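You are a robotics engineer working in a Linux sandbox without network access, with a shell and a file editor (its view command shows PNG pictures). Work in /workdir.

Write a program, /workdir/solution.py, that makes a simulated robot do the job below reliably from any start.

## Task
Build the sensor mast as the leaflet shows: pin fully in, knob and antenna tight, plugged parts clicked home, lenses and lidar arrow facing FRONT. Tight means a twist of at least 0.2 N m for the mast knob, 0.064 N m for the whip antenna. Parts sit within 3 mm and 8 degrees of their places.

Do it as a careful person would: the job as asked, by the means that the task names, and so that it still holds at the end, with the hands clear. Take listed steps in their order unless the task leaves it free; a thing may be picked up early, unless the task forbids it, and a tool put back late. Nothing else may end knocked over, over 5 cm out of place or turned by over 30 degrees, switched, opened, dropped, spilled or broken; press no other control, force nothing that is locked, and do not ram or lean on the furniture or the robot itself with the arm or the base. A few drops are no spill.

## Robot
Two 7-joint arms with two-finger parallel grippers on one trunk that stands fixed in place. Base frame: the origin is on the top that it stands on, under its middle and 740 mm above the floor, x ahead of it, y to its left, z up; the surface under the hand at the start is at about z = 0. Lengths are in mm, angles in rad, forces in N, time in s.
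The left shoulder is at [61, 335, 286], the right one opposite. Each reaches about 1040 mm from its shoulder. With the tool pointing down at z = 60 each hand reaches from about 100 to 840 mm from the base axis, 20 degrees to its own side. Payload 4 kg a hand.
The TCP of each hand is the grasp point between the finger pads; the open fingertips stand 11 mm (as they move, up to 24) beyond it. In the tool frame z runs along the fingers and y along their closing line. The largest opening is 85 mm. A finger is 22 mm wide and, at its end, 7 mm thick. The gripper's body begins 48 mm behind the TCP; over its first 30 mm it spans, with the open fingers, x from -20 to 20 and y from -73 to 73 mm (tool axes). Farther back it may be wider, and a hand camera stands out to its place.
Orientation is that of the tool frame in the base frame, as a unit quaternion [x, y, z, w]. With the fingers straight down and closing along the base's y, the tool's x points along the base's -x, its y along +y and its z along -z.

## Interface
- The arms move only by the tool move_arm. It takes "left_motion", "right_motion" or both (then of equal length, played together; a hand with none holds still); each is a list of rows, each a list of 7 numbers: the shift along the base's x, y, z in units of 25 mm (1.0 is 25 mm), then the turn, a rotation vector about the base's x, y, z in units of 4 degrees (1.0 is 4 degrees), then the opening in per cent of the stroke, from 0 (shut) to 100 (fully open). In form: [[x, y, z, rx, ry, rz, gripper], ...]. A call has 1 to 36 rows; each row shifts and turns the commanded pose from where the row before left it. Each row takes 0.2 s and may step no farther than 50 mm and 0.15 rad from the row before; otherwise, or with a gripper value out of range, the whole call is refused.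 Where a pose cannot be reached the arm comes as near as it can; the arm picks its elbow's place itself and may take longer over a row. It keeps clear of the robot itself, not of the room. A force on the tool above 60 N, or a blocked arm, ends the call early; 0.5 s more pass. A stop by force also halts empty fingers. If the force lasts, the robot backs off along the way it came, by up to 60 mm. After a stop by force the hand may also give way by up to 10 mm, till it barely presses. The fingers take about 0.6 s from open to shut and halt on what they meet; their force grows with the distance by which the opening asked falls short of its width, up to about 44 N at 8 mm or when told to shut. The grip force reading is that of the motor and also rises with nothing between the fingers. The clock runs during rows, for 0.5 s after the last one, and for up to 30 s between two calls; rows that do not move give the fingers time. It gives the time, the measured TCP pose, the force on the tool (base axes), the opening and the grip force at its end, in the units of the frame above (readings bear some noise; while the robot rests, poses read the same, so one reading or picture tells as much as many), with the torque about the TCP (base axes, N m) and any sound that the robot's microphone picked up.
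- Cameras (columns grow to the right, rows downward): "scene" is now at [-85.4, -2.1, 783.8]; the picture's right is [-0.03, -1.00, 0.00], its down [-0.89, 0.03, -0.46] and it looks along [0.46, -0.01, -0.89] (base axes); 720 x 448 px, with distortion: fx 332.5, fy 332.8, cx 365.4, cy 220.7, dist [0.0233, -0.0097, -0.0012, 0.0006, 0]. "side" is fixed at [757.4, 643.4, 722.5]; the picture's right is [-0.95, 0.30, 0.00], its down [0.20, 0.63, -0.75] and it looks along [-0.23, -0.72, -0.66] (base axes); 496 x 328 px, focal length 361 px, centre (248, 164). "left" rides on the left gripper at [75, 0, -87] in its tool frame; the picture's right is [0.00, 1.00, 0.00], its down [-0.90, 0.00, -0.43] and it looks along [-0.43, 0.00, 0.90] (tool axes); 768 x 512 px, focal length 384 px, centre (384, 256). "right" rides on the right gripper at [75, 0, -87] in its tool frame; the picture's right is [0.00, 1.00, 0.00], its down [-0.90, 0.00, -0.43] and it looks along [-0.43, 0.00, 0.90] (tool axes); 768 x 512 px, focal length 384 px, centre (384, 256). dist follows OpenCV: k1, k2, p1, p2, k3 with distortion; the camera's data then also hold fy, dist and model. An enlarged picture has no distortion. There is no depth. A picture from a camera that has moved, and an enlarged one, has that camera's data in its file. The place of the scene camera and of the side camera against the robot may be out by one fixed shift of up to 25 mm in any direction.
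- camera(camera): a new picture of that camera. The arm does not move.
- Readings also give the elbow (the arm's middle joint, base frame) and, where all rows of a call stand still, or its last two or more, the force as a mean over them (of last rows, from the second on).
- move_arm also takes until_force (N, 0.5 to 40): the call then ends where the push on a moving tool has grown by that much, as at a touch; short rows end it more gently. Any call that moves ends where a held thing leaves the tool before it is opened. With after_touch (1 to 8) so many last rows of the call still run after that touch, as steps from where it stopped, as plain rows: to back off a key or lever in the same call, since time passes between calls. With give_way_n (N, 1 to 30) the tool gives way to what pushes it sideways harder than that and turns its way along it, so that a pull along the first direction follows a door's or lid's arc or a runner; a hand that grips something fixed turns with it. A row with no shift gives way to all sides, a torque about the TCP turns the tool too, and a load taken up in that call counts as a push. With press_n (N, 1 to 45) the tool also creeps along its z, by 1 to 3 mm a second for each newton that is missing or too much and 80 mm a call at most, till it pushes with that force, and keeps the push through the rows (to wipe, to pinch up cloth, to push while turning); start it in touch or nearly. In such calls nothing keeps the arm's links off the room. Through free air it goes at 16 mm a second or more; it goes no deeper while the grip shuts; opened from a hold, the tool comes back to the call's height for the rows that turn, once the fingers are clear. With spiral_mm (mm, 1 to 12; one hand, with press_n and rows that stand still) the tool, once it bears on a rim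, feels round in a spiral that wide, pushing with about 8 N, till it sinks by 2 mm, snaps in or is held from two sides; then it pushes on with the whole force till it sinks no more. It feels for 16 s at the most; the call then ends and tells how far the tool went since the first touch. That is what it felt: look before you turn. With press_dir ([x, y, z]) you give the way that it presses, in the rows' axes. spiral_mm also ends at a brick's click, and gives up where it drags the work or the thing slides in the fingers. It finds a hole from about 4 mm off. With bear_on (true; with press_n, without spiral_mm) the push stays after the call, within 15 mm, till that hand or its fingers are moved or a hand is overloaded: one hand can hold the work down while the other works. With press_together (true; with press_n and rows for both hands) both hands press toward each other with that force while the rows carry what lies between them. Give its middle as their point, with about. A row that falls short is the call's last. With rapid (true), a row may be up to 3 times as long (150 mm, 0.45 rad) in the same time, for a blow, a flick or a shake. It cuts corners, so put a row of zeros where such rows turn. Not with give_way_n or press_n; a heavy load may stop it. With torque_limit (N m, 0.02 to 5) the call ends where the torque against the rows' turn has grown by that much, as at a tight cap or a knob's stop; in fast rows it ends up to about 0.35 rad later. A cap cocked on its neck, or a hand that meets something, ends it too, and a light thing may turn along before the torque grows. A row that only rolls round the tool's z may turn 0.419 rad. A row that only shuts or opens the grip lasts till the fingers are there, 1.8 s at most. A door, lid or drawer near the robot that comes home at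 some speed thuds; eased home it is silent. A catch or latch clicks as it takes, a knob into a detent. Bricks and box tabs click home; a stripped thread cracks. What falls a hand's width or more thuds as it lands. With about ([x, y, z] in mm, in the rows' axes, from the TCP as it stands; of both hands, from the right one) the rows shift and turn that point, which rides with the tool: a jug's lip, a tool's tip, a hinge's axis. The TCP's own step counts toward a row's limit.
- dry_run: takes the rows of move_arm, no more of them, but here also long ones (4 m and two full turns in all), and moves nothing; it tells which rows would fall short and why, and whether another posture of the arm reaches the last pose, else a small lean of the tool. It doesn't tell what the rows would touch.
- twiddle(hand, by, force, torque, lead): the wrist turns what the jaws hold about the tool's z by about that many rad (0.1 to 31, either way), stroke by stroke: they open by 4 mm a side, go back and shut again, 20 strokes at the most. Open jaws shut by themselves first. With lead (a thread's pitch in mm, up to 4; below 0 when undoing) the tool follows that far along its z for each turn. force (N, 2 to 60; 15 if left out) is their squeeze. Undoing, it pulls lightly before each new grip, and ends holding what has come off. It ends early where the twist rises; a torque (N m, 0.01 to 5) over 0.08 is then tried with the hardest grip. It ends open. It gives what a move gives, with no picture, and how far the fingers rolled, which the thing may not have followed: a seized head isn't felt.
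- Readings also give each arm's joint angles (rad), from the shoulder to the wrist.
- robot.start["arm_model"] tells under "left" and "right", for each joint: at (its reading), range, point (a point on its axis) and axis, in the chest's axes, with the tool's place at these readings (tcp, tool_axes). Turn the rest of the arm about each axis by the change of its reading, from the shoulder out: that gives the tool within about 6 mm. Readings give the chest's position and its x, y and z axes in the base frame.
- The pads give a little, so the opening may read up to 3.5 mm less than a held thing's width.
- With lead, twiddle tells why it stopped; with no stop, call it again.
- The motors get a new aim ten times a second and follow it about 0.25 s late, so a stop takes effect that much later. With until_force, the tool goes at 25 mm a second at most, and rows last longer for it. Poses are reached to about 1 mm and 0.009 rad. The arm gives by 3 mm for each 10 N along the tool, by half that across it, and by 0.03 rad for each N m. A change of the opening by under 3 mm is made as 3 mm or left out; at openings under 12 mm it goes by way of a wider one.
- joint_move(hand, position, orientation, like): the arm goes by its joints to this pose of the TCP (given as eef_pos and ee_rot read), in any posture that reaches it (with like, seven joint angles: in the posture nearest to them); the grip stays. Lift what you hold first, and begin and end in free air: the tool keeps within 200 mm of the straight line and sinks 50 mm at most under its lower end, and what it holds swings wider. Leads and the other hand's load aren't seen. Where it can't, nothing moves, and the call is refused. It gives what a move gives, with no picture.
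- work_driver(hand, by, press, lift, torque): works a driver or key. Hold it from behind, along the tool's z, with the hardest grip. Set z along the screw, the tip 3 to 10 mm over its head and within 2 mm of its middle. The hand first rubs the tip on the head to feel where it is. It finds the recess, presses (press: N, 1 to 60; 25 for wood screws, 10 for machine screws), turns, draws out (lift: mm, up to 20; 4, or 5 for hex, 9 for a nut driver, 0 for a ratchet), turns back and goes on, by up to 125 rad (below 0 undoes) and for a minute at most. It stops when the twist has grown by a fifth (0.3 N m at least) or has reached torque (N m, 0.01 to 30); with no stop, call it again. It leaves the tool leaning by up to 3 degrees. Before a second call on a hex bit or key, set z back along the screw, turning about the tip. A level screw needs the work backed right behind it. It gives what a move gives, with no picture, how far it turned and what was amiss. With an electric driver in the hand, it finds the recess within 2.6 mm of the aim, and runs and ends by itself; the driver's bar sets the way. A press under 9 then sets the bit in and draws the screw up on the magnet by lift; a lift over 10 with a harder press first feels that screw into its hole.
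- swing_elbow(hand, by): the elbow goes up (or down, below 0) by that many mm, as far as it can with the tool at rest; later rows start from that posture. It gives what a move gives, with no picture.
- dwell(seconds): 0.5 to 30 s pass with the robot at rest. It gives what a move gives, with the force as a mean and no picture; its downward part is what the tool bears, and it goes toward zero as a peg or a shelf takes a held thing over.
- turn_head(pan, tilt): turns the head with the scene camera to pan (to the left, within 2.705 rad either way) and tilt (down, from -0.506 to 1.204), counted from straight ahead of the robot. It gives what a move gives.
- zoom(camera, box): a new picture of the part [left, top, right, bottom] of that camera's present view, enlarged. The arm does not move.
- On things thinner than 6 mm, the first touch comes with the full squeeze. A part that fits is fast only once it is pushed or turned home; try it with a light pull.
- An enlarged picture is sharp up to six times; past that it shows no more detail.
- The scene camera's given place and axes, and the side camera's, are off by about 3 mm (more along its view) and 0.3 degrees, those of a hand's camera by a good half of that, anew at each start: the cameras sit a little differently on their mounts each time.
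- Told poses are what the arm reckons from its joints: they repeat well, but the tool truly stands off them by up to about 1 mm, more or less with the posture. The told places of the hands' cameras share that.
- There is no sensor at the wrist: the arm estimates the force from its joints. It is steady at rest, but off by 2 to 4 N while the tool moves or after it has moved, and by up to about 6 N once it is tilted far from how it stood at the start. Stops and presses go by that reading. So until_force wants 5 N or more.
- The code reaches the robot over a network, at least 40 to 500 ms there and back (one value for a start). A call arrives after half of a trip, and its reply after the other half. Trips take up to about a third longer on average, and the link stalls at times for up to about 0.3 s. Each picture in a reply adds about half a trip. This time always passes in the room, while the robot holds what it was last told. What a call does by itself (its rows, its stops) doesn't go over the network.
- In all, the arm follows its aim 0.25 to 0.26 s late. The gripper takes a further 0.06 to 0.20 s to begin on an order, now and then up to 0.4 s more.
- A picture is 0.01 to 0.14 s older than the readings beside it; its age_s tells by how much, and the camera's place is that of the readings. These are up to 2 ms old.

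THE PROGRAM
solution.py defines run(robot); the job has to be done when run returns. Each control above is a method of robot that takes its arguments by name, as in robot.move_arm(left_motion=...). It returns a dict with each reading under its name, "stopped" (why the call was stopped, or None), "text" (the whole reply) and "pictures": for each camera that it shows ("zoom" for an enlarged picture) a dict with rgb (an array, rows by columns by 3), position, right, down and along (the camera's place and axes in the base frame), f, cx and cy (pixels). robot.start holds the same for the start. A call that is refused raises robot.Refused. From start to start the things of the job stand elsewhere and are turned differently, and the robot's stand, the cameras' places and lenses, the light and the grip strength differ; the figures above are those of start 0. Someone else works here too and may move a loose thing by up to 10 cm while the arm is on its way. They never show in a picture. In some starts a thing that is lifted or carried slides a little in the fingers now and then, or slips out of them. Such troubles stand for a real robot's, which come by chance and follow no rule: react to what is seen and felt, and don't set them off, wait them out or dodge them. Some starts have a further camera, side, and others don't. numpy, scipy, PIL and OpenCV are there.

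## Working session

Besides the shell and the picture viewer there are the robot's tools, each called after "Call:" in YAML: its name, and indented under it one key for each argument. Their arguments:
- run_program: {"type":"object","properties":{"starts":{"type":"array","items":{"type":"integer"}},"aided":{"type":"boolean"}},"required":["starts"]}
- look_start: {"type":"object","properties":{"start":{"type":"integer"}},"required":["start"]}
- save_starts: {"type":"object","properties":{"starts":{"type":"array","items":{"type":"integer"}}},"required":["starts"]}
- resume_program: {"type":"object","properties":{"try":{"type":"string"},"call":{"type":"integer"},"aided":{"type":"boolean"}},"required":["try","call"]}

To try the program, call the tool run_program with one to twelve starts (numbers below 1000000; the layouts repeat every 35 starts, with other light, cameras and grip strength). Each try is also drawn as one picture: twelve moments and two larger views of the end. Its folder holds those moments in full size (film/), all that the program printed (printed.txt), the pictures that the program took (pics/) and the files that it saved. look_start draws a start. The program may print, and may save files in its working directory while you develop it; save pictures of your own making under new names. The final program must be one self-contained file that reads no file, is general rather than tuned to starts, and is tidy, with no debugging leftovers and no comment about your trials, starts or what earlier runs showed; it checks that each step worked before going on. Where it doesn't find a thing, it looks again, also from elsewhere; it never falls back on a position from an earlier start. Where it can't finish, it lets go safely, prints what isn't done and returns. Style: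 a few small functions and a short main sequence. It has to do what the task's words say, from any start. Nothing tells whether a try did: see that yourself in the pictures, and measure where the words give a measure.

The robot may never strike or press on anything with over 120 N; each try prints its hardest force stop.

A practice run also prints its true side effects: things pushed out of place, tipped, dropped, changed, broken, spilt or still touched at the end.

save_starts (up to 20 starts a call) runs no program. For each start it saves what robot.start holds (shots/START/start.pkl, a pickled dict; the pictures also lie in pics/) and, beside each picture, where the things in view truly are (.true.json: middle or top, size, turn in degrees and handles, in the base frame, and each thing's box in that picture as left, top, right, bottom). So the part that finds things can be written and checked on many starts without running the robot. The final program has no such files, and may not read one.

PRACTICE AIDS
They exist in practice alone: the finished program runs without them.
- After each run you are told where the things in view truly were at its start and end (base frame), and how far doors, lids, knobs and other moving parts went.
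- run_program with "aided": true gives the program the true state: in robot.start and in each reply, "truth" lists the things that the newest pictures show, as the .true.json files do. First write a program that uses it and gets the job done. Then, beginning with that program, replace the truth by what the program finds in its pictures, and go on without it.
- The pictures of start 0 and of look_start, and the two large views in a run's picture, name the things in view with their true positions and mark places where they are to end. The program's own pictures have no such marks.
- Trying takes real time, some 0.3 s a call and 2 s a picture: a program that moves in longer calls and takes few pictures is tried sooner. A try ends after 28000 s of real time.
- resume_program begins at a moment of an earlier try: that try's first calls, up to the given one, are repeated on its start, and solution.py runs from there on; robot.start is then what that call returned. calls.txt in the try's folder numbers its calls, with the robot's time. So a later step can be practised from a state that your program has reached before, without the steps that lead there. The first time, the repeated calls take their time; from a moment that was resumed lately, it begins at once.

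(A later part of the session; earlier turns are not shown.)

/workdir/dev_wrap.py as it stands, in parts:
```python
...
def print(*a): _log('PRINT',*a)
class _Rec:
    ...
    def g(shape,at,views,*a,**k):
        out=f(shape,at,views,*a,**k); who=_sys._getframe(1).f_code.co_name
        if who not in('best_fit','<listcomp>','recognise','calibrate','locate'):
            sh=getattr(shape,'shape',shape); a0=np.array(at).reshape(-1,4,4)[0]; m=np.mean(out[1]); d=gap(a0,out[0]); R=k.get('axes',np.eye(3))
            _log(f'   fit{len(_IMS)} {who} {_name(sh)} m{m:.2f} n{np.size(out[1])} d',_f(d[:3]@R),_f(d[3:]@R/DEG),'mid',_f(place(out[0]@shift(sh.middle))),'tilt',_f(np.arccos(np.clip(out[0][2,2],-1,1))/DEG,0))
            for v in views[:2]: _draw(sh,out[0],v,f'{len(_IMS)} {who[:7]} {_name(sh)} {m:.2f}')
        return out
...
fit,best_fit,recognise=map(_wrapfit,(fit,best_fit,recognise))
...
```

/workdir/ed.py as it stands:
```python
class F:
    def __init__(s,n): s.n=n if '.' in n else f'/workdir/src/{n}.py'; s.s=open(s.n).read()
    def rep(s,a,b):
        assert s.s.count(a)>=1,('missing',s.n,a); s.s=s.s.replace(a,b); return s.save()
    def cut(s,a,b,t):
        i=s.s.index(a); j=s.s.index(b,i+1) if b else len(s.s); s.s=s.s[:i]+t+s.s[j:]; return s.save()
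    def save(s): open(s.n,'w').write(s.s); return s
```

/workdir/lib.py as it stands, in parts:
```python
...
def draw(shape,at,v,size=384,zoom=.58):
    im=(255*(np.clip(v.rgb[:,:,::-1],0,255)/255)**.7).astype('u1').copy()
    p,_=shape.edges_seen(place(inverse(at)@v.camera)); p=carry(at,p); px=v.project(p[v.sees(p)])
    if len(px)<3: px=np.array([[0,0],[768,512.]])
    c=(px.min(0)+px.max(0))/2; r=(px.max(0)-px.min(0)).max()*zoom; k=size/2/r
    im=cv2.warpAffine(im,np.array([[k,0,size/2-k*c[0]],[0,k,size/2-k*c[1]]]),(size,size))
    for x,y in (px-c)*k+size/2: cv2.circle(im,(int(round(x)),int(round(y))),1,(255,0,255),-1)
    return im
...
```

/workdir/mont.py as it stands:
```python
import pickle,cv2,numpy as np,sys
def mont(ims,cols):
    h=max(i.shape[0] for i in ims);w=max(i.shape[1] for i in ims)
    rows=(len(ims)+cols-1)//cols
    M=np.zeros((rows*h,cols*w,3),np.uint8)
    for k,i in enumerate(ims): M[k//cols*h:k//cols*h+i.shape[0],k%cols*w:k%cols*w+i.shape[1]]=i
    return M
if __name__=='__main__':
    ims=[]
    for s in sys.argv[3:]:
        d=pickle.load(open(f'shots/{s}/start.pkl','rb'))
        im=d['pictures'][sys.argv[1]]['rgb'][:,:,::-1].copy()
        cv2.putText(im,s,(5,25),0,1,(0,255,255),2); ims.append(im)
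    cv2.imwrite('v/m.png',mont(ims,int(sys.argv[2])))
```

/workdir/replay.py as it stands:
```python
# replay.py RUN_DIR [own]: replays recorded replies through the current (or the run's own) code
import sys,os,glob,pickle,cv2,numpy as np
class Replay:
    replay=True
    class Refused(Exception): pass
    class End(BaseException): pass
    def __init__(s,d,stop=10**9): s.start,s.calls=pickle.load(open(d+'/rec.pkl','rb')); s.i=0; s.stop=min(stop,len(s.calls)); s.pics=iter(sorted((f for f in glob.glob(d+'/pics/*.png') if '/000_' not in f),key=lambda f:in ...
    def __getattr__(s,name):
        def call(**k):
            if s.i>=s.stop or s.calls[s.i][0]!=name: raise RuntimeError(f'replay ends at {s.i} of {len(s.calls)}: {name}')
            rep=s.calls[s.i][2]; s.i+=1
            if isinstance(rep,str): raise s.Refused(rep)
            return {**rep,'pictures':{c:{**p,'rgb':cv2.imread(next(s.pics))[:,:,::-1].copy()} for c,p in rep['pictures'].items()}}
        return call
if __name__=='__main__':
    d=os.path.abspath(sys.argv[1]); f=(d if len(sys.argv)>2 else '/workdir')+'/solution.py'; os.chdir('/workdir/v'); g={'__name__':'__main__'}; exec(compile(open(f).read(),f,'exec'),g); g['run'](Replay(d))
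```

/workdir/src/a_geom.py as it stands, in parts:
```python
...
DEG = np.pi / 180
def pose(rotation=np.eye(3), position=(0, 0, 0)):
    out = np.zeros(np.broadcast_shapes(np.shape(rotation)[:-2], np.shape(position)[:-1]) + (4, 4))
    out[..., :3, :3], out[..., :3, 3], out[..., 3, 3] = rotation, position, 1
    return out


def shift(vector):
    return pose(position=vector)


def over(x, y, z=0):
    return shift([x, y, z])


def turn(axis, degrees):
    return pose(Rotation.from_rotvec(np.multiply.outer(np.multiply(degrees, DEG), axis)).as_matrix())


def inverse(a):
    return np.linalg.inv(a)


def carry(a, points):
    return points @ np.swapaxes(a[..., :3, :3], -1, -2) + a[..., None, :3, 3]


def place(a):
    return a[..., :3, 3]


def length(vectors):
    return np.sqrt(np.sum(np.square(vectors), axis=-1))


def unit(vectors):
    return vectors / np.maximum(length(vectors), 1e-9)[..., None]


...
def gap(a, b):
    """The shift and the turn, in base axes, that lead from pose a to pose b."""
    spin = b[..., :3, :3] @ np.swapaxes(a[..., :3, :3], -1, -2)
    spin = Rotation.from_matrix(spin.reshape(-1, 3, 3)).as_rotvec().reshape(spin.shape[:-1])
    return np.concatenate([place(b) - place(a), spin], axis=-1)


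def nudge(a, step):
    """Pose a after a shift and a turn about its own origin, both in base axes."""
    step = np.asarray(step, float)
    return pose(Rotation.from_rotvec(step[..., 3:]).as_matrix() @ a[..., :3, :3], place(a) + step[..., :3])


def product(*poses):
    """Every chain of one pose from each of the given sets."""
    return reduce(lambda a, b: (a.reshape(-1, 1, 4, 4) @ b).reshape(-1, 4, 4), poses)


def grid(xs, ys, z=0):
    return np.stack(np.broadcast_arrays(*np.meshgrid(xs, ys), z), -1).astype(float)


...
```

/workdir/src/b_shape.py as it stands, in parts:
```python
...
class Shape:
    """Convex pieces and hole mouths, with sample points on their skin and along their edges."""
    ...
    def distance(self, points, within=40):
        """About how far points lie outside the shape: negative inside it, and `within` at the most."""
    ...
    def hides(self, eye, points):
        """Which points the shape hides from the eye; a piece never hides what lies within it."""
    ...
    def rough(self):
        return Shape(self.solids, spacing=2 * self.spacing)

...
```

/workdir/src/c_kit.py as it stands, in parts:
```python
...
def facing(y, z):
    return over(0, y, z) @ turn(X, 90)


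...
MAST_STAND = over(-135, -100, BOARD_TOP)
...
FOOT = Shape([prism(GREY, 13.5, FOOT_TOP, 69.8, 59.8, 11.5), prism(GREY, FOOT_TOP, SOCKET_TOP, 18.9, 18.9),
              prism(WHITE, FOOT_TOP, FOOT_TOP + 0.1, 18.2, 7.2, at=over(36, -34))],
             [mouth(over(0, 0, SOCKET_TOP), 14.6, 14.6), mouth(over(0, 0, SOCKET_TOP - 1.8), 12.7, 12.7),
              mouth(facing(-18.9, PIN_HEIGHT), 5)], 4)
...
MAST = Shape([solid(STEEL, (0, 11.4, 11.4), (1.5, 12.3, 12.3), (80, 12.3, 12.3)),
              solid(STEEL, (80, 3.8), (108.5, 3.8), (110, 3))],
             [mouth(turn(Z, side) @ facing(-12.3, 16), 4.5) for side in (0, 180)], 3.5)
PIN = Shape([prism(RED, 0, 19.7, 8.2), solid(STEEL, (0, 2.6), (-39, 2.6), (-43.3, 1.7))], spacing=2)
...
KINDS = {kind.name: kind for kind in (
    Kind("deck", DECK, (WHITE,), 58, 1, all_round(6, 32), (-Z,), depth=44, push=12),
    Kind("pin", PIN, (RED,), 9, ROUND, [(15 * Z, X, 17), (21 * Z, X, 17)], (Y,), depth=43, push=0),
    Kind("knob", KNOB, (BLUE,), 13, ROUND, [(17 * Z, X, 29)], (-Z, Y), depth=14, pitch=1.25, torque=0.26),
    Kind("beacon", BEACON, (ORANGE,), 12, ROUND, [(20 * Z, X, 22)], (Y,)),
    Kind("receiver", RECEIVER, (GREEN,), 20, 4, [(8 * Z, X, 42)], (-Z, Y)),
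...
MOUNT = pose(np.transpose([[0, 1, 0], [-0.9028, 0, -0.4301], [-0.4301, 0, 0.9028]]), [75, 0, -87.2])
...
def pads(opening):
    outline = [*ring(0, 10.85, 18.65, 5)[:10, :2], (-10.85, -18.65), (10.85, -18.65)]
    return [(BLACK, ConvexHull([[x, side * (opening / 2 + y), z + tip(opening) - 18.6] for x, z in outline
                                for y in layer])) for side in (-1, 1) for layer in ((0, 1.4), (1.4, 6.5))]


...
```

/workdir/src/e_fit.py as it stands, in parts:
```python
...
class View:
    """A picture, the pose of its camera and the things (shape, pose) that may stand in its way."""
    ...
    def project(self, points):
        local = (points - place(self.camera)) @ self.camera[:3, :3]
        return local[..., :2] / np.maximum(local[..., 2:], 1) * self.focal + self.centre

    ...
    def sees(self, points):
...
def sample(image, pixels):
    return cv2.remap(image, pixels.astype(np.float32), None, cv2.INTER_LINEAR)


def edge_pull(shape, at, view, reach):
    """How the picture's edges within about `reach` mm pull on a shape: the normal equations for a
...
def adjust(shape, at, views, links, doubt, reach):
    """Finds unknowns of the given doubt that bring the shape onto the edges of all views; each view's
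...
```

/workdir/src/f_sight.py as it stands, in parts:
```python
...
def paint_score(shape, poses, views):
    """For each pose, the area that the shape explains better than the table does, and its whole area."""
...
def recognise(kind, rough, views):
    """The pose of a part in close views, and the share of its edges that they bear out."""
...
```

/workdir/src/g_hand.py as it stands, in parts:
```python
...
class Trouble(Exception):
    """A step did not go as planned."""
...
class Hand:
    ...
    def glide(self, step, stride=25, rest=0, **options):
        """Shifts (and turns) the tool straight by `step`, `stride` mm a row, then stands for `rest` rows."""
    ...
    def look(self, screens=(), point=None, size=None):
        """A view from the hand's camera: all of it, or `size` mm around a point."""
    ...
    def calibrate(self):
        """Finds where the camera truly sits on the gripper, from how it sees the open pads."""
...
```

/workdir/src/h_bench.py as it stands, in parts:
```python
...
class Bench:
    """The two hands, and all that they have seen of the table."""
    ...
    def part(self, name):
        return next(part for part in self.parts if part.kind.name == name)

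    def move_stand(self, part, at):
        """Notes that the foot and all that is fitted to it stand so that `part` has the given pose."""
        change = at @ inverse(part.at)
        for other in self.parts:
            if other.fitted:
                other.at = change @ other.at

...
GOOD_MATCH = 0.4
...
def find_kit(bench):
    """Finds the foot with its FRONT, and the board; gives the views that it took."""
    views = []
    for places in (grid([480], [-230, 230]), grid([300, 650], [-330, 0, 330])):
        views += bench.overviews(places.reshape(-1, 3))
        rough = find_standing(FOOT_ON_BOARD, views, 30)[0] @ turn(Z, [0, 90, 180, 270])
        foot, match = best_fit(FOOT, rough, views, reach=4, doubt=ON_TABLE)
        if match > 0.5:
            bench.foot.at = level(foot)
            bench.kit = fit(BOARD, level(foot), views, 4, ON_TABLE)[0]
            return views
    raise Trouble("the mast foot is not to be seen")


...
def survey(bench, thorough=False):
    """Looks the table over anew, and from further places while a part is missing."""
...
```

```bash
cd /workdir && for s in 0 1 2 20; do echo == $s; grep -E "fit|PRINT|CRASH|TRUTH|PLAN|STOCK" runs/011_start$s/log.txt | cut -c1-330 | sed 's/ n[0-9]* d/ d/' | sed -n '4,$p'; done | grep -v "find_kit" | cut -c1-175; grep -B8 CRASH runs/011_start0/log.txt | cut -c1-220
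```

```text
== 0
STOCK 4 deck[416 -338 30] pin[590 20 27] knob[529 -236 21] beacon[629 158 19] receiver[557 133 22] lamp[596 274 9] lamp[637 -378 26] lidar[430 43 34] camera[627 -449 19] camer
   fit6 measure_foot foot m0.80 d [-0.1 -0.1 -0.3] [0.0 -0.0 0.0] mid [494.8 -100.6 36.9] tilt [0]
   fit8 inspect mast m0.63 d [0.6 -0.5 -0.6] [-0.1 -0.1 0.3] mid [594.9 -235.6 66.2] tilt [0]
PLAN mast cost 0.3 right  w 25 tilts 10 10 tip [0 2 55] cpu 1.0
   fit10 pick mast m0.82 d [-0.2 0.2 -0.0] [-0.0 0.3 -0.1] mid [595.0 -235.3 66.2] tilt [0]
   fit11 sight_load mast m0.72 d [0.0 0.1 -0.0] [0.2 0.1 0.2] mid [494.6 -101.2 137.6] tilt [0]
   fit12 sight_host foot m0.76 d [-0.4 0.1 0.5] [-0.2 0.1 0.1] mid [494.4 -100.3 37.4] tilt [0]
PRINT short -0.1
PRINT short -0.1
   fit13 sight_host foot m0.77 d [0.5 0.1 -0.5] [-0.0 -0.1 -0.1] mid [494.8 -100.2 36.9] tilt [0]
   fit14 check_seated mast m0.59 d [-0.1 -0.1 1.9] [-0.3 -0.1 0.3] mid [495.0 -99.9 82.6] tilt [0]
PRINT seated mast [-0.1 -0.1  1.9 -0.3 -0.1  0.3] 0.59
   fit15 inspect pin m0.63 d [-0.2 -1.6 0.8] [-78.5 -0.8 -1.6] mid [590.0 18.6 27.5] tilt [89]
PLAN pin cost 2.6 right  w 17 tilts 1 15 tip [0 -6 21] cpu 3.2
   fit17 pick pin m0.56 d [0.5 -0.1 -0.0] [0.0 0.2 -0.1] mid [590.5 18.5 27.5] tilt [90]
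   fit18 sight_load pin m0.59 d [-0.3 -0.1 0.1] [-0.3 2.0 -0.1] mid [567.0 -100.5 41.0] tilt [92]
   fit19 sight_host foot m0.66 d [-0.5 0.2 0.6] [-0.0 0.0 0.6] mid [494.3 -100.1 37.5] tilt [0]
PRINT short 0.9
   fit20 sight_host foot m0.85 d [0.1 0.0 -0.0] [-0.0 0.1 -0.4] mid [494.5 -100.1 37.5] tilt [0]
   fit21 check_seated pin m0.31 d [-0.4 0.0 1.0] [0.6 -0.4 -0.2] mid [502.9 -100.3 42.3] tilt [91]
PRINT seated pin [-0.4  0.   1.   0.6 -0.4 -0.2] 0.31
   fit22 inspect deck m0.78 d [0.5 -0.5 0.6] [0.0 -0.3 -0.0] mid [416.9 -338.3 30.3] tilt [0]
PLAN deck cost 1.3 right  w 32 tilts 0 0 tip [0 0 0] cpu 1.4
   fit24 measure_foot foot m0.77 d [0.7 0.0 -1.3] [0.0 -0.0 -0.2] mid [495.2 -100.0 36.2] tilt [0]
   fit26 pick deck m0.82 d [-0.0 -0.2 -0.3] [-0.0 -0.4 0.0] mid [416.9 -338.6 29.9] tilt [0]
   fit27 sight_load deck m0.74 d [0.1 0.2 -0.2] [0.1 0.0 0.1] mid [480.5 -99.4 172.3] tilt [0]
PRINT short 4.9
CRASH Trouble('it does not enter its seat') 
== 1
STOCK 4 deck[517 -438 29] pin[690 -79 26] knob[631 -335 21] beacon[458 126 21] receiver[621 135 24] lamp[646 -20 21] lamp[646 -526 24] lidar[514 -24 37] camera[638 -602 17] ca
   fit6 measure_foot foot m0.80 d [0.4 0.9 -0.8] [-0.0 -0.0 -0.1] mid [594.9 -200.0 36.5] tilt [0]
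   fit8 inspect mast m0.67 d [1.4 -1.2 -0.8] [1.0 0.0 -0.2] mid [695.0 -335.2 65.2] tilt [1]
PLAN mast cost 0.4 right  w 25 tilts 10 10 tip [0 -2 55] cpu 1.0
   fit10 pick mast m0.71 d [-0.1 -0.3 0.0] [-0.9 -0.1 -1.0] mid [694.8 -334.7 65.3] tilt [0]
   fit11 sight_load mast m0.65 d [0.3 -0.5 -0.2] [-0.4 -0.5 -0.2] mid [594.5 -200.3 136.5] tilt [0]
   fit12 sight_host foot m0.77 d [-0.3 0.1 0.1] [0.2 -0.0 -0.1] mid [594.6 -200.0 36.6] tilt [0]
PRINT short 0.0
PRINT short -0.1
   fit13 sight_host foot m0.78 d [-0.2 0.4 0.2] [-0.1 -0.0 -0.1] mid [594.4 -199.6 36.8] tilt [0]
   fit14 check_seated mast m0.61 d [0.1 -0.3 1.2] [0.1 0.3 0.4] mid [594.8 -199.3 81.7] tilt [0]
PRINT seated mast [ 0.1 -0.3  1.2  0.1  0.3  0.4] 0.61
   fit15 inspect pin m0.55 d [0.1 -2.0 0.4] [95.0 -2.3 1.7] mid [690.2 -81.1 26.5] tilt [89]
PLAN pin cost 3.3 right  w 17 tilts 1 15 tip [0 -6 21] cpu 3.1
   fit17 pick pin m0.60 d [-0.3 -0.1 -0.0] [0.0 0.2 -0.5] mid [689.9 -81.1 26.5] tilt [90]
   fit18 sight_load pin m0.65 d [-0.3 0.1 0.2] [-0.5 2.7 -0.3] mid [667.1 -199.2 40.0] tilt [93]
   fit19 sight_host foot m0.65 d [0.0 -0.3 0.2] [-0.0 0.1 0.8] mid [594.5 -199.9 37.0] tilt [0]
PRINT short -0.1
   fit20 sight_host foot m0.83 d [0.2 -0.6 0.6] [-0.2 -0.0 -0.5] mid [594.8 -200.3 37.7] tilt [0]
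   fit21 check_seated pin m0.29 d [-0.2 0.0 1.2] [0.6 -0.3 -0.2] mid [603.3 -200.5 42.5] tilt [91]
PRINT seated pin [-0.2  0.   1.2  0.6 -0.3 -0.2] 0.29
CRASH Trouble('it is not to be seen in its seat') 
== 2
STOCK 4 deck[604 -227 28] pin[473 149 27] knob[611 -74 20] beacon[144 144 21] receiver[281 111 24] lamp[816 -228 15] lamp[379 260 20] lidar[322 22 25] camera[404 112 31] camer
   fit6 measure_foot foot m0.82 d [0.2 -0.2 -1.0] [0.0 0.0 -0.2] mid [491.4 -5.0 36.3] tilt [0]
   fit8 inspect mast m0.66 d [0.5 -1.2 -0.6] [0.2 0.4 -0.4] mid [656.9 -29.4 65.1] tilt [0]
PLAN mast cost 0.6 right  w 25 tilts 10 10 tip [0 -2 55] cpu 1.3
   fit10 pick mast m0.72 d [0.4 -0.7 0.0] [-0.3 -0.1 -0.0] mid [657.2 -29.8 65.1] tilt [0]
   fit11 sight_load mast m0.66 d [0.3 0.1 -0.2] [-0.0 -0.2 -0.1] mid [492.0 -4.3 137.2] tilt [0]
   fit12 sight_host foot m0.77 d [-0.4 0.1 0.4] [-0.0 0.2 -0.1] mid [491.1 -4.9 36.7] tilt [0]
PRINT short -0.3
PRINT short -0.3
   fit13 sight_host foot m0.78 d [-0.0 0.0 -0.4] [0.1 -0.1 -0.1] mid [491.1 -4.9 36.3] tilt [0]
   fit14 check_seated mast m0.55 d [-0.1 -0.0 1.5] [0.7 0.1 0.0] mid [491.7 -4.5 81.5] tilt [1]
PRINT seated mast [-0.1 -0.   1.5  0.7  0.1  0. ] 0.55
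   fit15 inspect pin m0.64 d [3.1 -1.1 1.8] [-61.9 -63.8 -0.4] mid [475.4 148.7 28.0] tilt [90]
PLAN pin cost 1.0 left  w 17 tilts 10 10 tip [0 7 20] cpu 4.3
   fit17 pick pin m0.66 d [0.6 0.2 0.0] [-0.1 0.1 -0.6] mid [475.9 148.9 28.1] tilt [90]
   fit18 sight_load pin m0.54 d [-0.0 -0.3 0.2] [0.5 -0.7 -0.2] mid [541.5 44.7 36.3] tilt [89]
   fit19 sight_host foot m0.79 d [-0.0 0.4 0.1] [0.0 -0.1 0.4] mid [491.0 -4.5 36.4] tilt [0]
PRINT short 2.2
   fit20 sight_host foot m0.74 d [0.5 1.5 0.8] [0.0 0.1 -0.1] mid [491.6 -3.0 37.2] tilt [0]
   fit21 check_seated pin m0.31 d [-0.0 -0.0 0.6] [0.3 -0.0 0.1] mid [497.2 2.6 41.9] tilt [90]
PRINT seated pin [-0.  -0.   0.6  0.3 -0.   0.1] 0.31
   fit22 inspect deck m0.83 d [0.0 -1.4 1.4] [0.2 0.1 -0.0] mid [603.6 -228.3 29.2] tilt [0]
PLAN deck cost 1.3 right  w 32 tilts 10 10 tip [0 -1 2] cpu 1.6
   fit24 measure_foot foot m0.78 d [-0.4 -1.8 -0.7] [-0.0 -0.0 -0.2] mid [491.2 -4.8 36.5] tilt [0]
   fit26 pick deck m0.85 d [0.3 -0.1 -0.1] [-0.1 0.0 -0.0] mid [603.9 -228.5 29.1] tilt [0]
   fit27 sight_load deck m0.71 d [0.4 0.4 -0.1] [0.1 -0.1 -0.2] mid [482.4 -13.0 172.7] tilt [0]
PRINT short 3.6
PRINT short 3.7
   fit28 check_seated deck m0.80 d [-0.3 0.5 3.9] [-1.6 0.1 0.2] mid [481.5 -15.4 109.8] tilt [2]
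PRINT seated deck [-0.3  0.5  3.9 -1.6  0.1  0.2] 0.8
   fit29 inspect knob m0.69 d [0.3 -1.0 3.2] [1.2 0.2 39.9] mid [611.2 -75.5 23.3] tilt [0]
PLAN knob cost 1.3 right  w 29 tilts 0 2 tip [0 0 9] cpu 1.5
   fit31 pick knob m0.00 d [0.0 0.0 0.0] [0.0 0.0 0.0] mid [611.2 -75.5 23.3] tilt [0]
PRINT knob it no longer lies where it was
   fit32 inspect knob m0.67 d [0.0 -0.5 -0.1] [-0.5 0.4 -14.8] mid [611.3 -76.0 23.2] tilt [1]
PLAN knob cost 1.1 right  w 29 tilts 1 2 tip [0 0 9] cpu 1.6
   fit34 pick knob m0.00 d [0.0 0.0 0.0] [0.0 0.0 0.0] mid [611.3 -76.0 23.2] tilt [1]
PRINT knob it no longer lies where it was
   fit35 inspect knob m0.68 d [0.1 -0.1 0.3] [2.9 1.9 178.9] mid [611.4 -76.0 23.5] tilt [1]
PLAN knob cost 1.1 right  w 29 tilts 1 2 tip [0 0 9] cpu 1.6
   fit37 pick knob m0.00 d [0.0 0.0 0.0] [0.0 0.0 0.0] mid [611.4 -76.0 23.5] tilt [1]
PRINT knob it no longer lies where it was
   fit38 inspect knob m0.69 d [-0.1 -0.1 0.1] [0.1 -0.1 -0.2] mid [611.3 -76.2 23.6] tilt [1]
PLAN knob cost 1.1 right  w 29 tilts 1 2 tip [0 0 9] cpu 1.6
   fit40 pick knob m0.00 d [0.0 0.0 0.0] [0.0 0.0 0.0] mid [611.3 -76.2 23.6] tilt [1]
PRINT knob it no longer lies where it was
CRASH Trouble('no grip leads to its seat') 
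== 20
STOCK 4 deck[467 -387 31] pin[643 -31 29] knob[579 -284 25] beacon[603 107 23] receiver[583 203 24] lamp[640 -490 29] lamp[685 55 15] lidar[465 26 39] camera[584 -400 34] came
   fit6 measure_foot foot m0.77 d [-1.9 -0.4 -0.6] [-0.0 0.0 -0.0] mid [542.9 -150.2 36.6] tilt [0]
   fit8 inspect mast m0.67 d [-0.1 -1.8 1.8] [-0.3 -0.6 -89.5] mid [643.5 -285.0 65.9] tilt [1]
PLAN mast cost 0.6 right  w 25 tilts 1 0 tip [0 0 54] cpu 1.1
   fit10 pick mast m0.63 d [-0.3 0.5 -0.0] [-0.4 0.5 -0.1] mid [643.8 -284.2 65.9] tilt [1]
   fit11 sight_load mast m0.66 d [-0.5 0.3 -0.4] [0.3 0.0 -0.2] mid [542.6 -150.3 137.5] tilt [0]
   fit12 sight_host foot m0.76 d [2.3 -0.4 -0.9] [-0.0 -0.2 0.0] mid [545.1 -150.6 35.7] tilt [0]
PRINT short 1.5
PRINT short 1.5
   fit13 sight_host foot m0.77 d [0.1 0.1 0.4] [-0.1 -0.0 0.0] mid [545.2 -150.5 36.1] tilt [0]
   fit14 check_seated mast m0.56 d [0.1 -0.2 0.4] [-1.0 0.3 -0.3] mid [544.2 -150.0 80.2] tilt [1]
PRINT seated mast [ 0.1 -0.2  0.4 -1.   0.3 -0.3] 0.56
   fit15 inspect pin m0.63 d [-3.8 -1.3 -0.5] [-69.1 7.1 -4.0] mid [638.8 -31.3 30.0] tilt [95]
PLAN pin cost 2.5 right  w 17 tilts 15 15 tip [0 -6 21] cpu 3.4
   fit17 pick pin m0.53 d [1.1 -0.0 -0.0] [0.0 -0.1 1.3] mid [640.0 -31.5 30.0] tilt [95]
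   fit18 sight_load pin m0.43 d [0.2 -0.2 -0.2] [0.4 0.1 0.9] mid [617.3 -150.5 38.8] tilt [90]
   fit19 sight_load pin m0.67 d [-2.8 0.3 4.4] [0.0 1.3 -1.2] mid [614.4 -149.4 34.3] tilt [88]
   fit20 sight_host foot m0.52 d [-1.5 0.2 1.3] [-0.0 0.1 0.9] mid [543.7 -150.3 37.4] tilt [0]
PRINT short 33.8
CRASH Trouble('it does not enter its seat') 
  #86 t169 r move_ [0.6 -0.3 -18.4]  p [496.0 -99.3 181.9] F [0 -1 0] w 31.7  
  #87 t173 r move_ [-0.1 -0.2 -50.5] {'until_force': 9} p [495.3 -99.8 138.1] F [-1 -2 0] w 31.7 stopped in row 17 (right hand): touch 
  #88 t191 r move_ [0.0 0.0 0.0] {'press_n': 12, 'press_dir': '[-0.0 -0.0 -1.0]', 'spiral_mm': 4} p [493.6 -101.3 137.6] F [2 -1 6] w 31.7  {'M': [-0.6, -0.76, 6.92], 'the right tool went since the first touch': [-2.0, -
  #89 t192 r move_ [1.7 1.3 -6.1] {'until_force': 9} p [494.8 -100.2 137.6] F [-1 -1 1] w 31.7 stopped in row 3 (right hand): touch 
  #90 t210 r move_ [0.0 0.0 0.0] {'press_n': 12, 'press_dir': '[-0.0 -0.0 -1.0]', 'spiral_mm': 4} p [494.7 -98.6 137.7] F [-0 -6 8] w 31.7  {'M': [0.33, -1.17, 6.61], 'the right tool went since the first touch': [-0.2, 1
  #91 t211 r move_ [0.6 -1.4 -6.2] {'until_force': 9} p [495.1 -99.2 137.6] F [-1 -2 1] w 31.7 stopped in row 3 (right hand): touch 
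  #92 t229 r move_ [0.0 0.0 0.0] {'press_n': 12, 'press_dir': '[-0.0 -0.0 -1.0]', 'spiral_mm': 4} p [492.6 -102.5 137.9] F [7 4 6] w 31.7  {'M': [-0.28, -1.12, 6.52], 'the right tool went since the first touch': [-2.4, -
PRINT short 4.9
CRASH Trouble('it does not enter its seat') 
```

```bash
cd /workdir; cat > t8.py <<'E'
from lib import *
import replay
for d in sys.argv[1:]:
    d=glob.glob('runs/'+d)[0]; r=replay.Replay(d); b=Bench(r); t=[t for t in r.start['truth'] if t['name']=='mast foot'][0]; F=over(*t['centre'][:2])@turn(Z,t['yaw']); print(d); ims=[]
    for h in b.hands:
        h.glide(Z); h.calibrate(); v=View(r.start['pictures'][h.name],h.mount); S=Shape(pads(h.width))
        print(' mount',h.name,place(h.mount)-place(MOUNT),edge_pull(S,np.eye(4),v,.25)[2].mean().round(2),'free',gap(np.eye(4),fit(S,np.eye(4),[v],.5,(3,3,3,.01,.01,.01))[0])/[1,1,1,DEG,DEG,DEG]); ims.append(draw(S,np.eye(4),v,600)[180:420])
    while r.i<len(r.calls):
        n,k,_=r.calls[r.i]
        try: rep=getattr(r,n)()
        except r.Refused: continue
        if n not in('camera','zoom'): b.hands[0].readings.update(rep); continue
        r.i-=1; h=[h for h in b.hands if h.name==k['camera']][0]; p=list(rep['pictures'].values())[0]; r.i+=1
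        class Q:
            def camera(s,camera): return {'pictures':{camera:p}}
        h.robot=Q(); v=h.look(); c=place(F)+30*Z
        if v.sees(carry(F,FOOT.corners)).mean()>.6 and r.i<46:
            at,m=fit(FOOT,F,[v],3); g=gap(F@shift(30*Z),at@shift(30*Z)); R=v.camera[:3,:3]
            print(' ',r.i,n,h.name,f'dist {length(c-place(v.camera)):.0f} m{m.mean():.2f} base',g[:3],'cam',g[:3]@R,'rot',g[3:]@R/DEG,'age',p['age_s'])
cv2.imwrite('v/m.png',np.vstack(ims))
E
OMP_NUM_THREADS=1 python3 t8.py 011_start0 011_start20
```

```text
runs/011_start0
 mount right [-0.61  0.91 -2.08] 0.77 free [ 0.    0.04 -0.02 -0.05  0.    0.13]
 mount left [ 3.71  2.31 -2.15] 0.78 free [0.01 0.02 0.01 0.09 0.08 0.13]
  7 camera right dist 544 m0.79 base [ 1.67  1.14 -4.55] cam [ 0.83 -0.08  4.91] rot [0.27 0.63 0.21] age 0.111
  10 camera left dist 649 m0.66 base [-0.88 -0.13 -1.69] cam [-0.23  0.52  1.83] rot [-0.27 -0.28  0.08] age 0.115
  12 camera left dist 655 m0.67 base [-1.45 -1.58 -3.47] cam [0.84 0.75 3.92] rot [-0.64 -0.15  0.32] age 0.109
  14 camera left dist 526 m0.71 base [-0.53 -0.29 -1.78] cam [0.04 0.17 1.88] rot [-0.03 -0.06  0.02] age 0.12
  17 camera right dist 526 m0.80 base [-0.01 -0.83 -0.96] cam [0.96 0.31 0.79] rot [ 0.05 -0.23  0.13] age 0.111
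  19 camera right dist 601 m0.79 base [ 0.38 -1.7   0.66] cam [ 1.7  -0.37 -0.67] rot [0.04 0.19 0.1 ] age 0.126
  21 zoom right dist 302 m0.80 base [-0.52 -0.41 -0.22] cam [0.38 0.54 0.24] rot [0.05 0.05 0.11] age 0.124
  23 zoom right dist 301 m0.81 base [ 0.02 -0.78 -0.49] cam [-0.02  0.46  0.8 ] rot [ 0.06 -0.    0.25] age 0.131
  27 zoom right dist 399 m0.81 base [-0.3  -0.14 -0.29] cam [0.2  0.25 0.31] rot [-0.1   0.02  0.11] age 0.101
  37 zoom right dist 240 m0.61 base [-0.47 -0.54 -0.06] cam [0.54 0.43 0.19] rot [-0.1   0.09  0.21] age 0.123
  38 camera right dist 240 m0.59 base [-0.62 -0.31  0.29] cam [ 0.32  0.67 -0.11] rot [-0.32  0.26  0.22] age 0.111
  44 camera right dist 231 m0.65 base [-0.17 -0.24 -0.34] cam [0.24 0.07 0.37] rot [0.05 0.19 0.28] age 0.131
  45 zoom right dist 231 m0.64 base [-0.27 -0.14 -0.16] cam [0.14 0.21 0.23] rot [0.26 0.27 0.26] age 0.105
runs/011_start20
 mount right [ 0.99 -0.1   1.84] 0.78 free [-0.01 -0.    0.    0.23 -0.1   0.03]
 mount left [-0.84 -0.45  0.51] 0.8 free [ 0.06  0.04 -0.   -0.01  0.3   0.18]
  7 camera right dist 538 m0.77 base [-1.32  1.76 -2.04] cam [0.15 2.16 2.08] rot [-0.38 -0.24  0.09] age 0.052
  10 camera left dist 678 m0.70 base [ 1.65 -1.44 -1.71] cam [ 1.23 -1.93  1.58] rot [ 0.59  0.12 -0.23] age 0.048
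  12 camera left dist 653 m0.74 base [ 0.32 -4.15 -5.09] cam [ 3.23 -1.25  5.59] rot [-0.28  0.36  0.3 ] age 0.023
  14 camera left dist 524 m0.76 base [ 1.07 -1.79 -1.05] cam [ 0.83 -1.87  1.11] rot [0.06 0.29 0.16] age 0.031
  17 camera right dist 524 m0.79 base [-2.77  2.14 -0.01] cam [-1.91  2.78  0.94] rot [ 0.05 -0.48 -0.19] age 0.041
  19 camera right dist 546 m0.77 base [-3.83  3.17 -1.9 ] cam [-3.7   3.26  1.99] rot [-0.51 -0.71 -0.19] age 0.032
  21 zoom right dist 302 m0.84 base [-2.37  0.78  0.1 ] cam [-1.74  1.47  1.01] rot [-0.34 -0.06 -0.18] age 0.026
  23 zoom right dist 301 m0.77 base [-1.7  -1.31 -1.51] cam [-2.13  0.94  1.23] rot [-0.32 -0.67 -0.17] age 0.039
  37 zoom right dist 229 m0.59 base [-0.07 -0.59 -1.2 ] cam [-0.59 -0.58  1.05] rot [-0.05 -0.01 -0.07] age 0.039
  38 camera right dist 229 m0.61 base [ 0.14 -0.6  -1.59] cam [-0.6  -0.56  1.49] rot [-0.38  0.03 -0.14] age 0.044
  44 camera right dist 221 m0.64 base [ 0.19 -0.42 -1.19] cam [-0.41 -0.35  1.16] rot [-0.41 -0.12 -0.22] age 0.027
  45 zoom right dist 221 m0.59 base [ 0.04 -0.15 -1.6 ] cam [-0.13 -0.66  1.46] rot [-0.45 -0.19 -0.2 ] age 0.052
```

```bash
cd /workdir && python3 - <<'E'
from ed import F
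k=F('c_kit'); k.rep('FOOT_TOP + 84','FOOT_TOP + 88').rep('depth=44, push','depth=40, push').rep('depth=14, pitch','depth=10, pitch')
e=F('e_fit')
e.rep('''    def __init__(self, picture, camera, screens=()):
        self.rgb, self.focal = picture["rgb"], picture["f"]''','''    def __init__(self, picture, camera, screens=(), hand=None):
        self.rgb, self.focal, self.hand = picture["rgb"], picture["f"], hand''')
e.rep('seen[near] = ~shape.hides(eye, local[near])','seen[near] = ~shape.hides(eye, local[near]) & (shape.distance(local[near], 1) > -1)')
e.cut('def fit(',None,'''def fit(shape, at, views, reach=2.0, doubt=(5, 5, 5, 0.2, 0.2, 0.2), axes=np.eye(3)):
    """Refines a pose whose doubt is given along `axes`; each further view may itself be a little off."""
    links = [np.c_[np.kron(np.eye(2), axes), np.kron(own[1:], np.eye(6, 3))] for own in np.eye(len(views))]
    unknowns, matches = adjust(shape, at, views, links, np.r_[doubt, [0.4] * 3 * (len(views) - 1)], reach)
    return nudge(at, np.mean(links, 0) @ unknowns), matches


''')
F('g_hand').rep('tool), *screens])','tool), *screens], self)')
f=F('f_sight')
f.cut('def best_fit','def spots','''def best_of(shape, poses, views):
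    """The pose that suits the paints and edges of the views best, and the share of its edges that match."""
    matches = [np.concatenate([edge_pull(shape, at, view, 0.25)[2] for view in views]) for at in poses]
    explained, whole = paint_score(shape, np.array(poses), views)
    edges = np.array([np.sum(match - 0.3) for match in matches]) / max(map(len, matches))
    best = np.argmax(explained / whole.max() + 1.5 * edges)
    return poses[best], matches[best].mean()


def best_fit(shape, poses, views, **options):
    return best_of(shape, [fit(shape, at, views, **options)[0] for at in poses], views)


def settle(shape, at, match, views):
    """Takes a part that seems to lean only a little as level, where the views bear that out as well."""
    up, pivot = at[2, :3], shift(shape.middle)
    lean = pose(Rotation.align_vectors([up], [up * (np.abs(up) > 0.13)])[0].as_matrix())
    flat, matches = fit(shape, at @ pivot @ lean @ inverse(pivot), views, 1.5, (3, 3, 3, 1e-4, 1e-4, 0.1))
    return (flat, matches.mean()) if matches.mean() > 0.92 * match else (at, match)


def cross_hole(at, views):
    """How much more clearly the views show the mast's hole where this pose has it than on the other faces."""
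    total = 0
    for view, (sign, face) in itertools.product(views, zip((1, -1, 1, -1), at @ turn(Z, [0, 90, 180, 270]) @ MAST_HOLE)):
        points = carry(face, grid(np.arange(-5, 5.1, 0.5), np.arange(-3, 18.1, 0.5), 0.3).reshape(-1, 3))
        if unit(place(view.camera) - place(face)) @ face[:3, 2] > 0.2 and view.sees(points).all():
            hole, plain = np.array_split(sample(view.slopes, view.project(points)[None])[0] @ [1, 0, 1], 2)
            total += sign * (np.log(hole.mean() / plain.mean()) - 1.3)
            DEBUG.append(round(float(np.log(hole.mean() / plain.mean())) , 1) + 0j if sign > 0 else round(float(np.log(hole.mean() / plain.mean())), 1))
    return total


DEBUG = []


''')
f.rep('''    return best_fit(shape, [at, *flips[:6]], views)
''','''    at, match = settle(shape, *best_fit(shape, [at, *flips[:6]], views), views)
    return at @ turn(Z, 90 * (shape is MAST and cross_hole(at, views) < 0)), match
''')
k.rep('MAST = Shape(','MAST_HOLE = facing(-12.3, 16)\nMAST = Shape(').rep('@ facing(-12.3, 16), 4.5)','@ MAST_HOLE, 4.5)')
b=F('h_bench')
b.cut('def measure_foot','def inspect','''def aim_cameras(bench, views):
    """Finds how each camera is turned on its mount, from near and far views of the level foot."""
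    foot, links = bench.foot.at, []
    for view, own in zip(views, np.eye(len(views))):
        tool = view.camera @ inverse(view.hand.mount)
        swing = -np.vstack([np.cross(tool[:3, :3].T, place(foot) - place(tool)).T, tool[:3, :3]])
        links.append(np.c_[np.eye(6), np.kron([view.hand is hand for hand in bench.hands], swing),
                           np.kron(own, np.eye(6))])
    doubt = np.r_[5, 5, 0.3, 1e-5, 1e-5, 0.02, [2e-3] * 6, ([0.2] * 3 + [4e-4] * 3) * len(views)]
    unknowns = adjust(FOOT, foot, views, links, doubt, 3)[0]
    bench.foot.at = nudge(foot, unknowns[:6])
    for hand, spin in zip(bench.hands, unknowns[6:12].reshape(2, 3)):
        hand.mount = pose(Rotation.from_rotvec(spin).as_matrix()) @ hand.mount


def measure_foot(bench, hands=None):
    at, matches = fit(FOOT, bench.foot.at, close_views(bench, bench.foot, hands), 3, (5, 5, 3, 1e-5, 1e-5, 0.02))
    bench.move_stand(bench.foot, at)


''')
b.rep('''            break


def close_views''','''            break
    return views


def close_views''')
j=F('j_job')
j.rep('''    find_kit(bench)
    survey(bench)
    measure_foot(bench)
''','''    aim_cameras(bench, find_kit(bench) + survey(bench) + close_views(bench, bench.foot))
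''')
j.rep('''    if matches.mean() < 0.75 * GOOD_MATCH:
        raise Trouble("it no longer lies''','''    if view.sees(carry(part.at, shape.rough.skin)).mean() < 0.5:
        at = part.at
    elif matches.mean() < 0.75 * GOOD_MATCH:
        raise Trouble("it no longer lies''')
E
cat > t8.py <<'E'
from lib import *
import replay,lib
for d in sorted(sum((glob.glob('runs/'+a) for a in sys.argv[1:]),[])):
    r=replay.Replay(d); b=Bench(r); T={t['name']:t for t in r.start['truth']}; t=T['mast foot']; F=over(*t['centre'][:2])@turn(Z,t['yaw']); V=[]
    for h in b.hands: h.glide(Z); h.calibrate()
    while r.i<min(len(r.calls),52):
        n,k,_=r.calls[r.i]
        try: rep=getattr(r,n)()
        except r.Refused: continue
        if n not in('camera','zoom'): b.hands[0].readings.update(rep); continue
        h=[h for h in b.hands if h.name==k['camera']][0]; p=list(rep['pictures'].values())[0]
        class Q:
            def camera(s,camera): return {'pictures':{camera:p}}
        h.robot=Q(); V.append((n,h.look())); Zs=[v for m,v in V if m=='zoom']
        if n=='zoom' and len(Zs)==2:
            b.foot.at=over(1.5,-1)@F; m0=[h.mount for h in b.hands]; aim_cameras(b,[v for _,v in V]); print(d,'foot',gap(F,b.foot.at)[[0,1,2,5]]/[1,1,1,DEG],*[gap(a,h.mount)[3:]/DEG for a,h in zip(m0,b.hands)])
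        elif n=='zoom' and len(Zs)==4:
            at,m=recognise(KINDS['mast'],F@MAST_STAND,Zs[2:]); print('  mast',gap(F@MAST_STAND,at)/[1,1,1,DEG,DEG,DEG],DEBUG); DEBUG.clear()
        elif n=='zoom' and len(Zs)==9:
            P=shift(T['lock pin']['centre'])@turn(Z,t['yaw'])@turn(X,90)@shift(-PIN.middle); at,m=recognise(KINDS['pin'],P,Zs[7:]); print('  pin',place(at)-place(P),at[2,2].round(3),m.round(2))
        elif n=='camera' and len(Zs)>2: print('  near',gap(b.foot.at@shift(30*Z),fit(FOOT,F,[V[-1][1]],3)[0]@shift(30*Z))/[1,1,1,DEG,DEG,DEG])
E
OMP_NUM_THREADS=1 python3 t8.py '011_*'
```

```text
runs/011_start0 foot [ 0.02 -0.7  -0.71 -0.12] [ 0.04  0.02 -0.05] [-0.11  0.1  -0.07]
  mast [-0.07 -0.44  0.19 -0.   -0.   90.31] [2.6, (3.5+0j), 3.6]
  near [-0.59  0.48  1.01 -0.3   0.3   0.04]
  near [-0.14  0.54  0.38 -0.23 -0.07 -0.04]
  pin [-0.96 -1.95 -0.38] 0.0 0.6
runs/011_start1 foot [-0.03 -0.47 -0.95  0.16] [-0.02  0.01 -0.09] [-0.13  0.06 -0.02]
  mast [ 0.05 -0.13 -1.49  0.    0.   89.92] [3.0, 2.7]
  near [-0.29  0.36  0.34  0.26 -0.06 -0.19]
  near [-0.49  0.83  0.6   0.08 -0.07 -0.26]
  pin [-0.82 -1.54 -1.27] 0.0 0.53
runs/011_start2 foot [ 0.28 -0.58 -0.81 -0.08] [-0.08  0.18  0.  ] [-0.26  0.14  0.17]
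  mast [ 0.21 -0.63 -1.39 -0.    0.   -0.51] [3.1, (4.9+0j), 2.6]
  near [ 0.3  -0.22  0.5   0.11  0.4  -0.11]
  near [ 0.27 -0.27 -0.09  0.39  0.16 -0.15]
  pin [ 1.81 -0.98 -0.41] 0.0 0.63
runs/011_start20 foot [-1.14 -0.5  -1.44 -0.09] [-0.35  0.22  0.05] [ 0.04 -0.28  0.07]
  mast [-0.54  0.12 -0.62  0.   -0.    0.56] [(2.5+0j), 5.4]
  near [ 0.77  0.71 -0.15  0.32 -0.16  0.19]
  near [ 0.85  0.83  0.25  0.15 -0.19  0.19]
  pin [-1.38 -1.35 -1.83] -0.0 0.59
```

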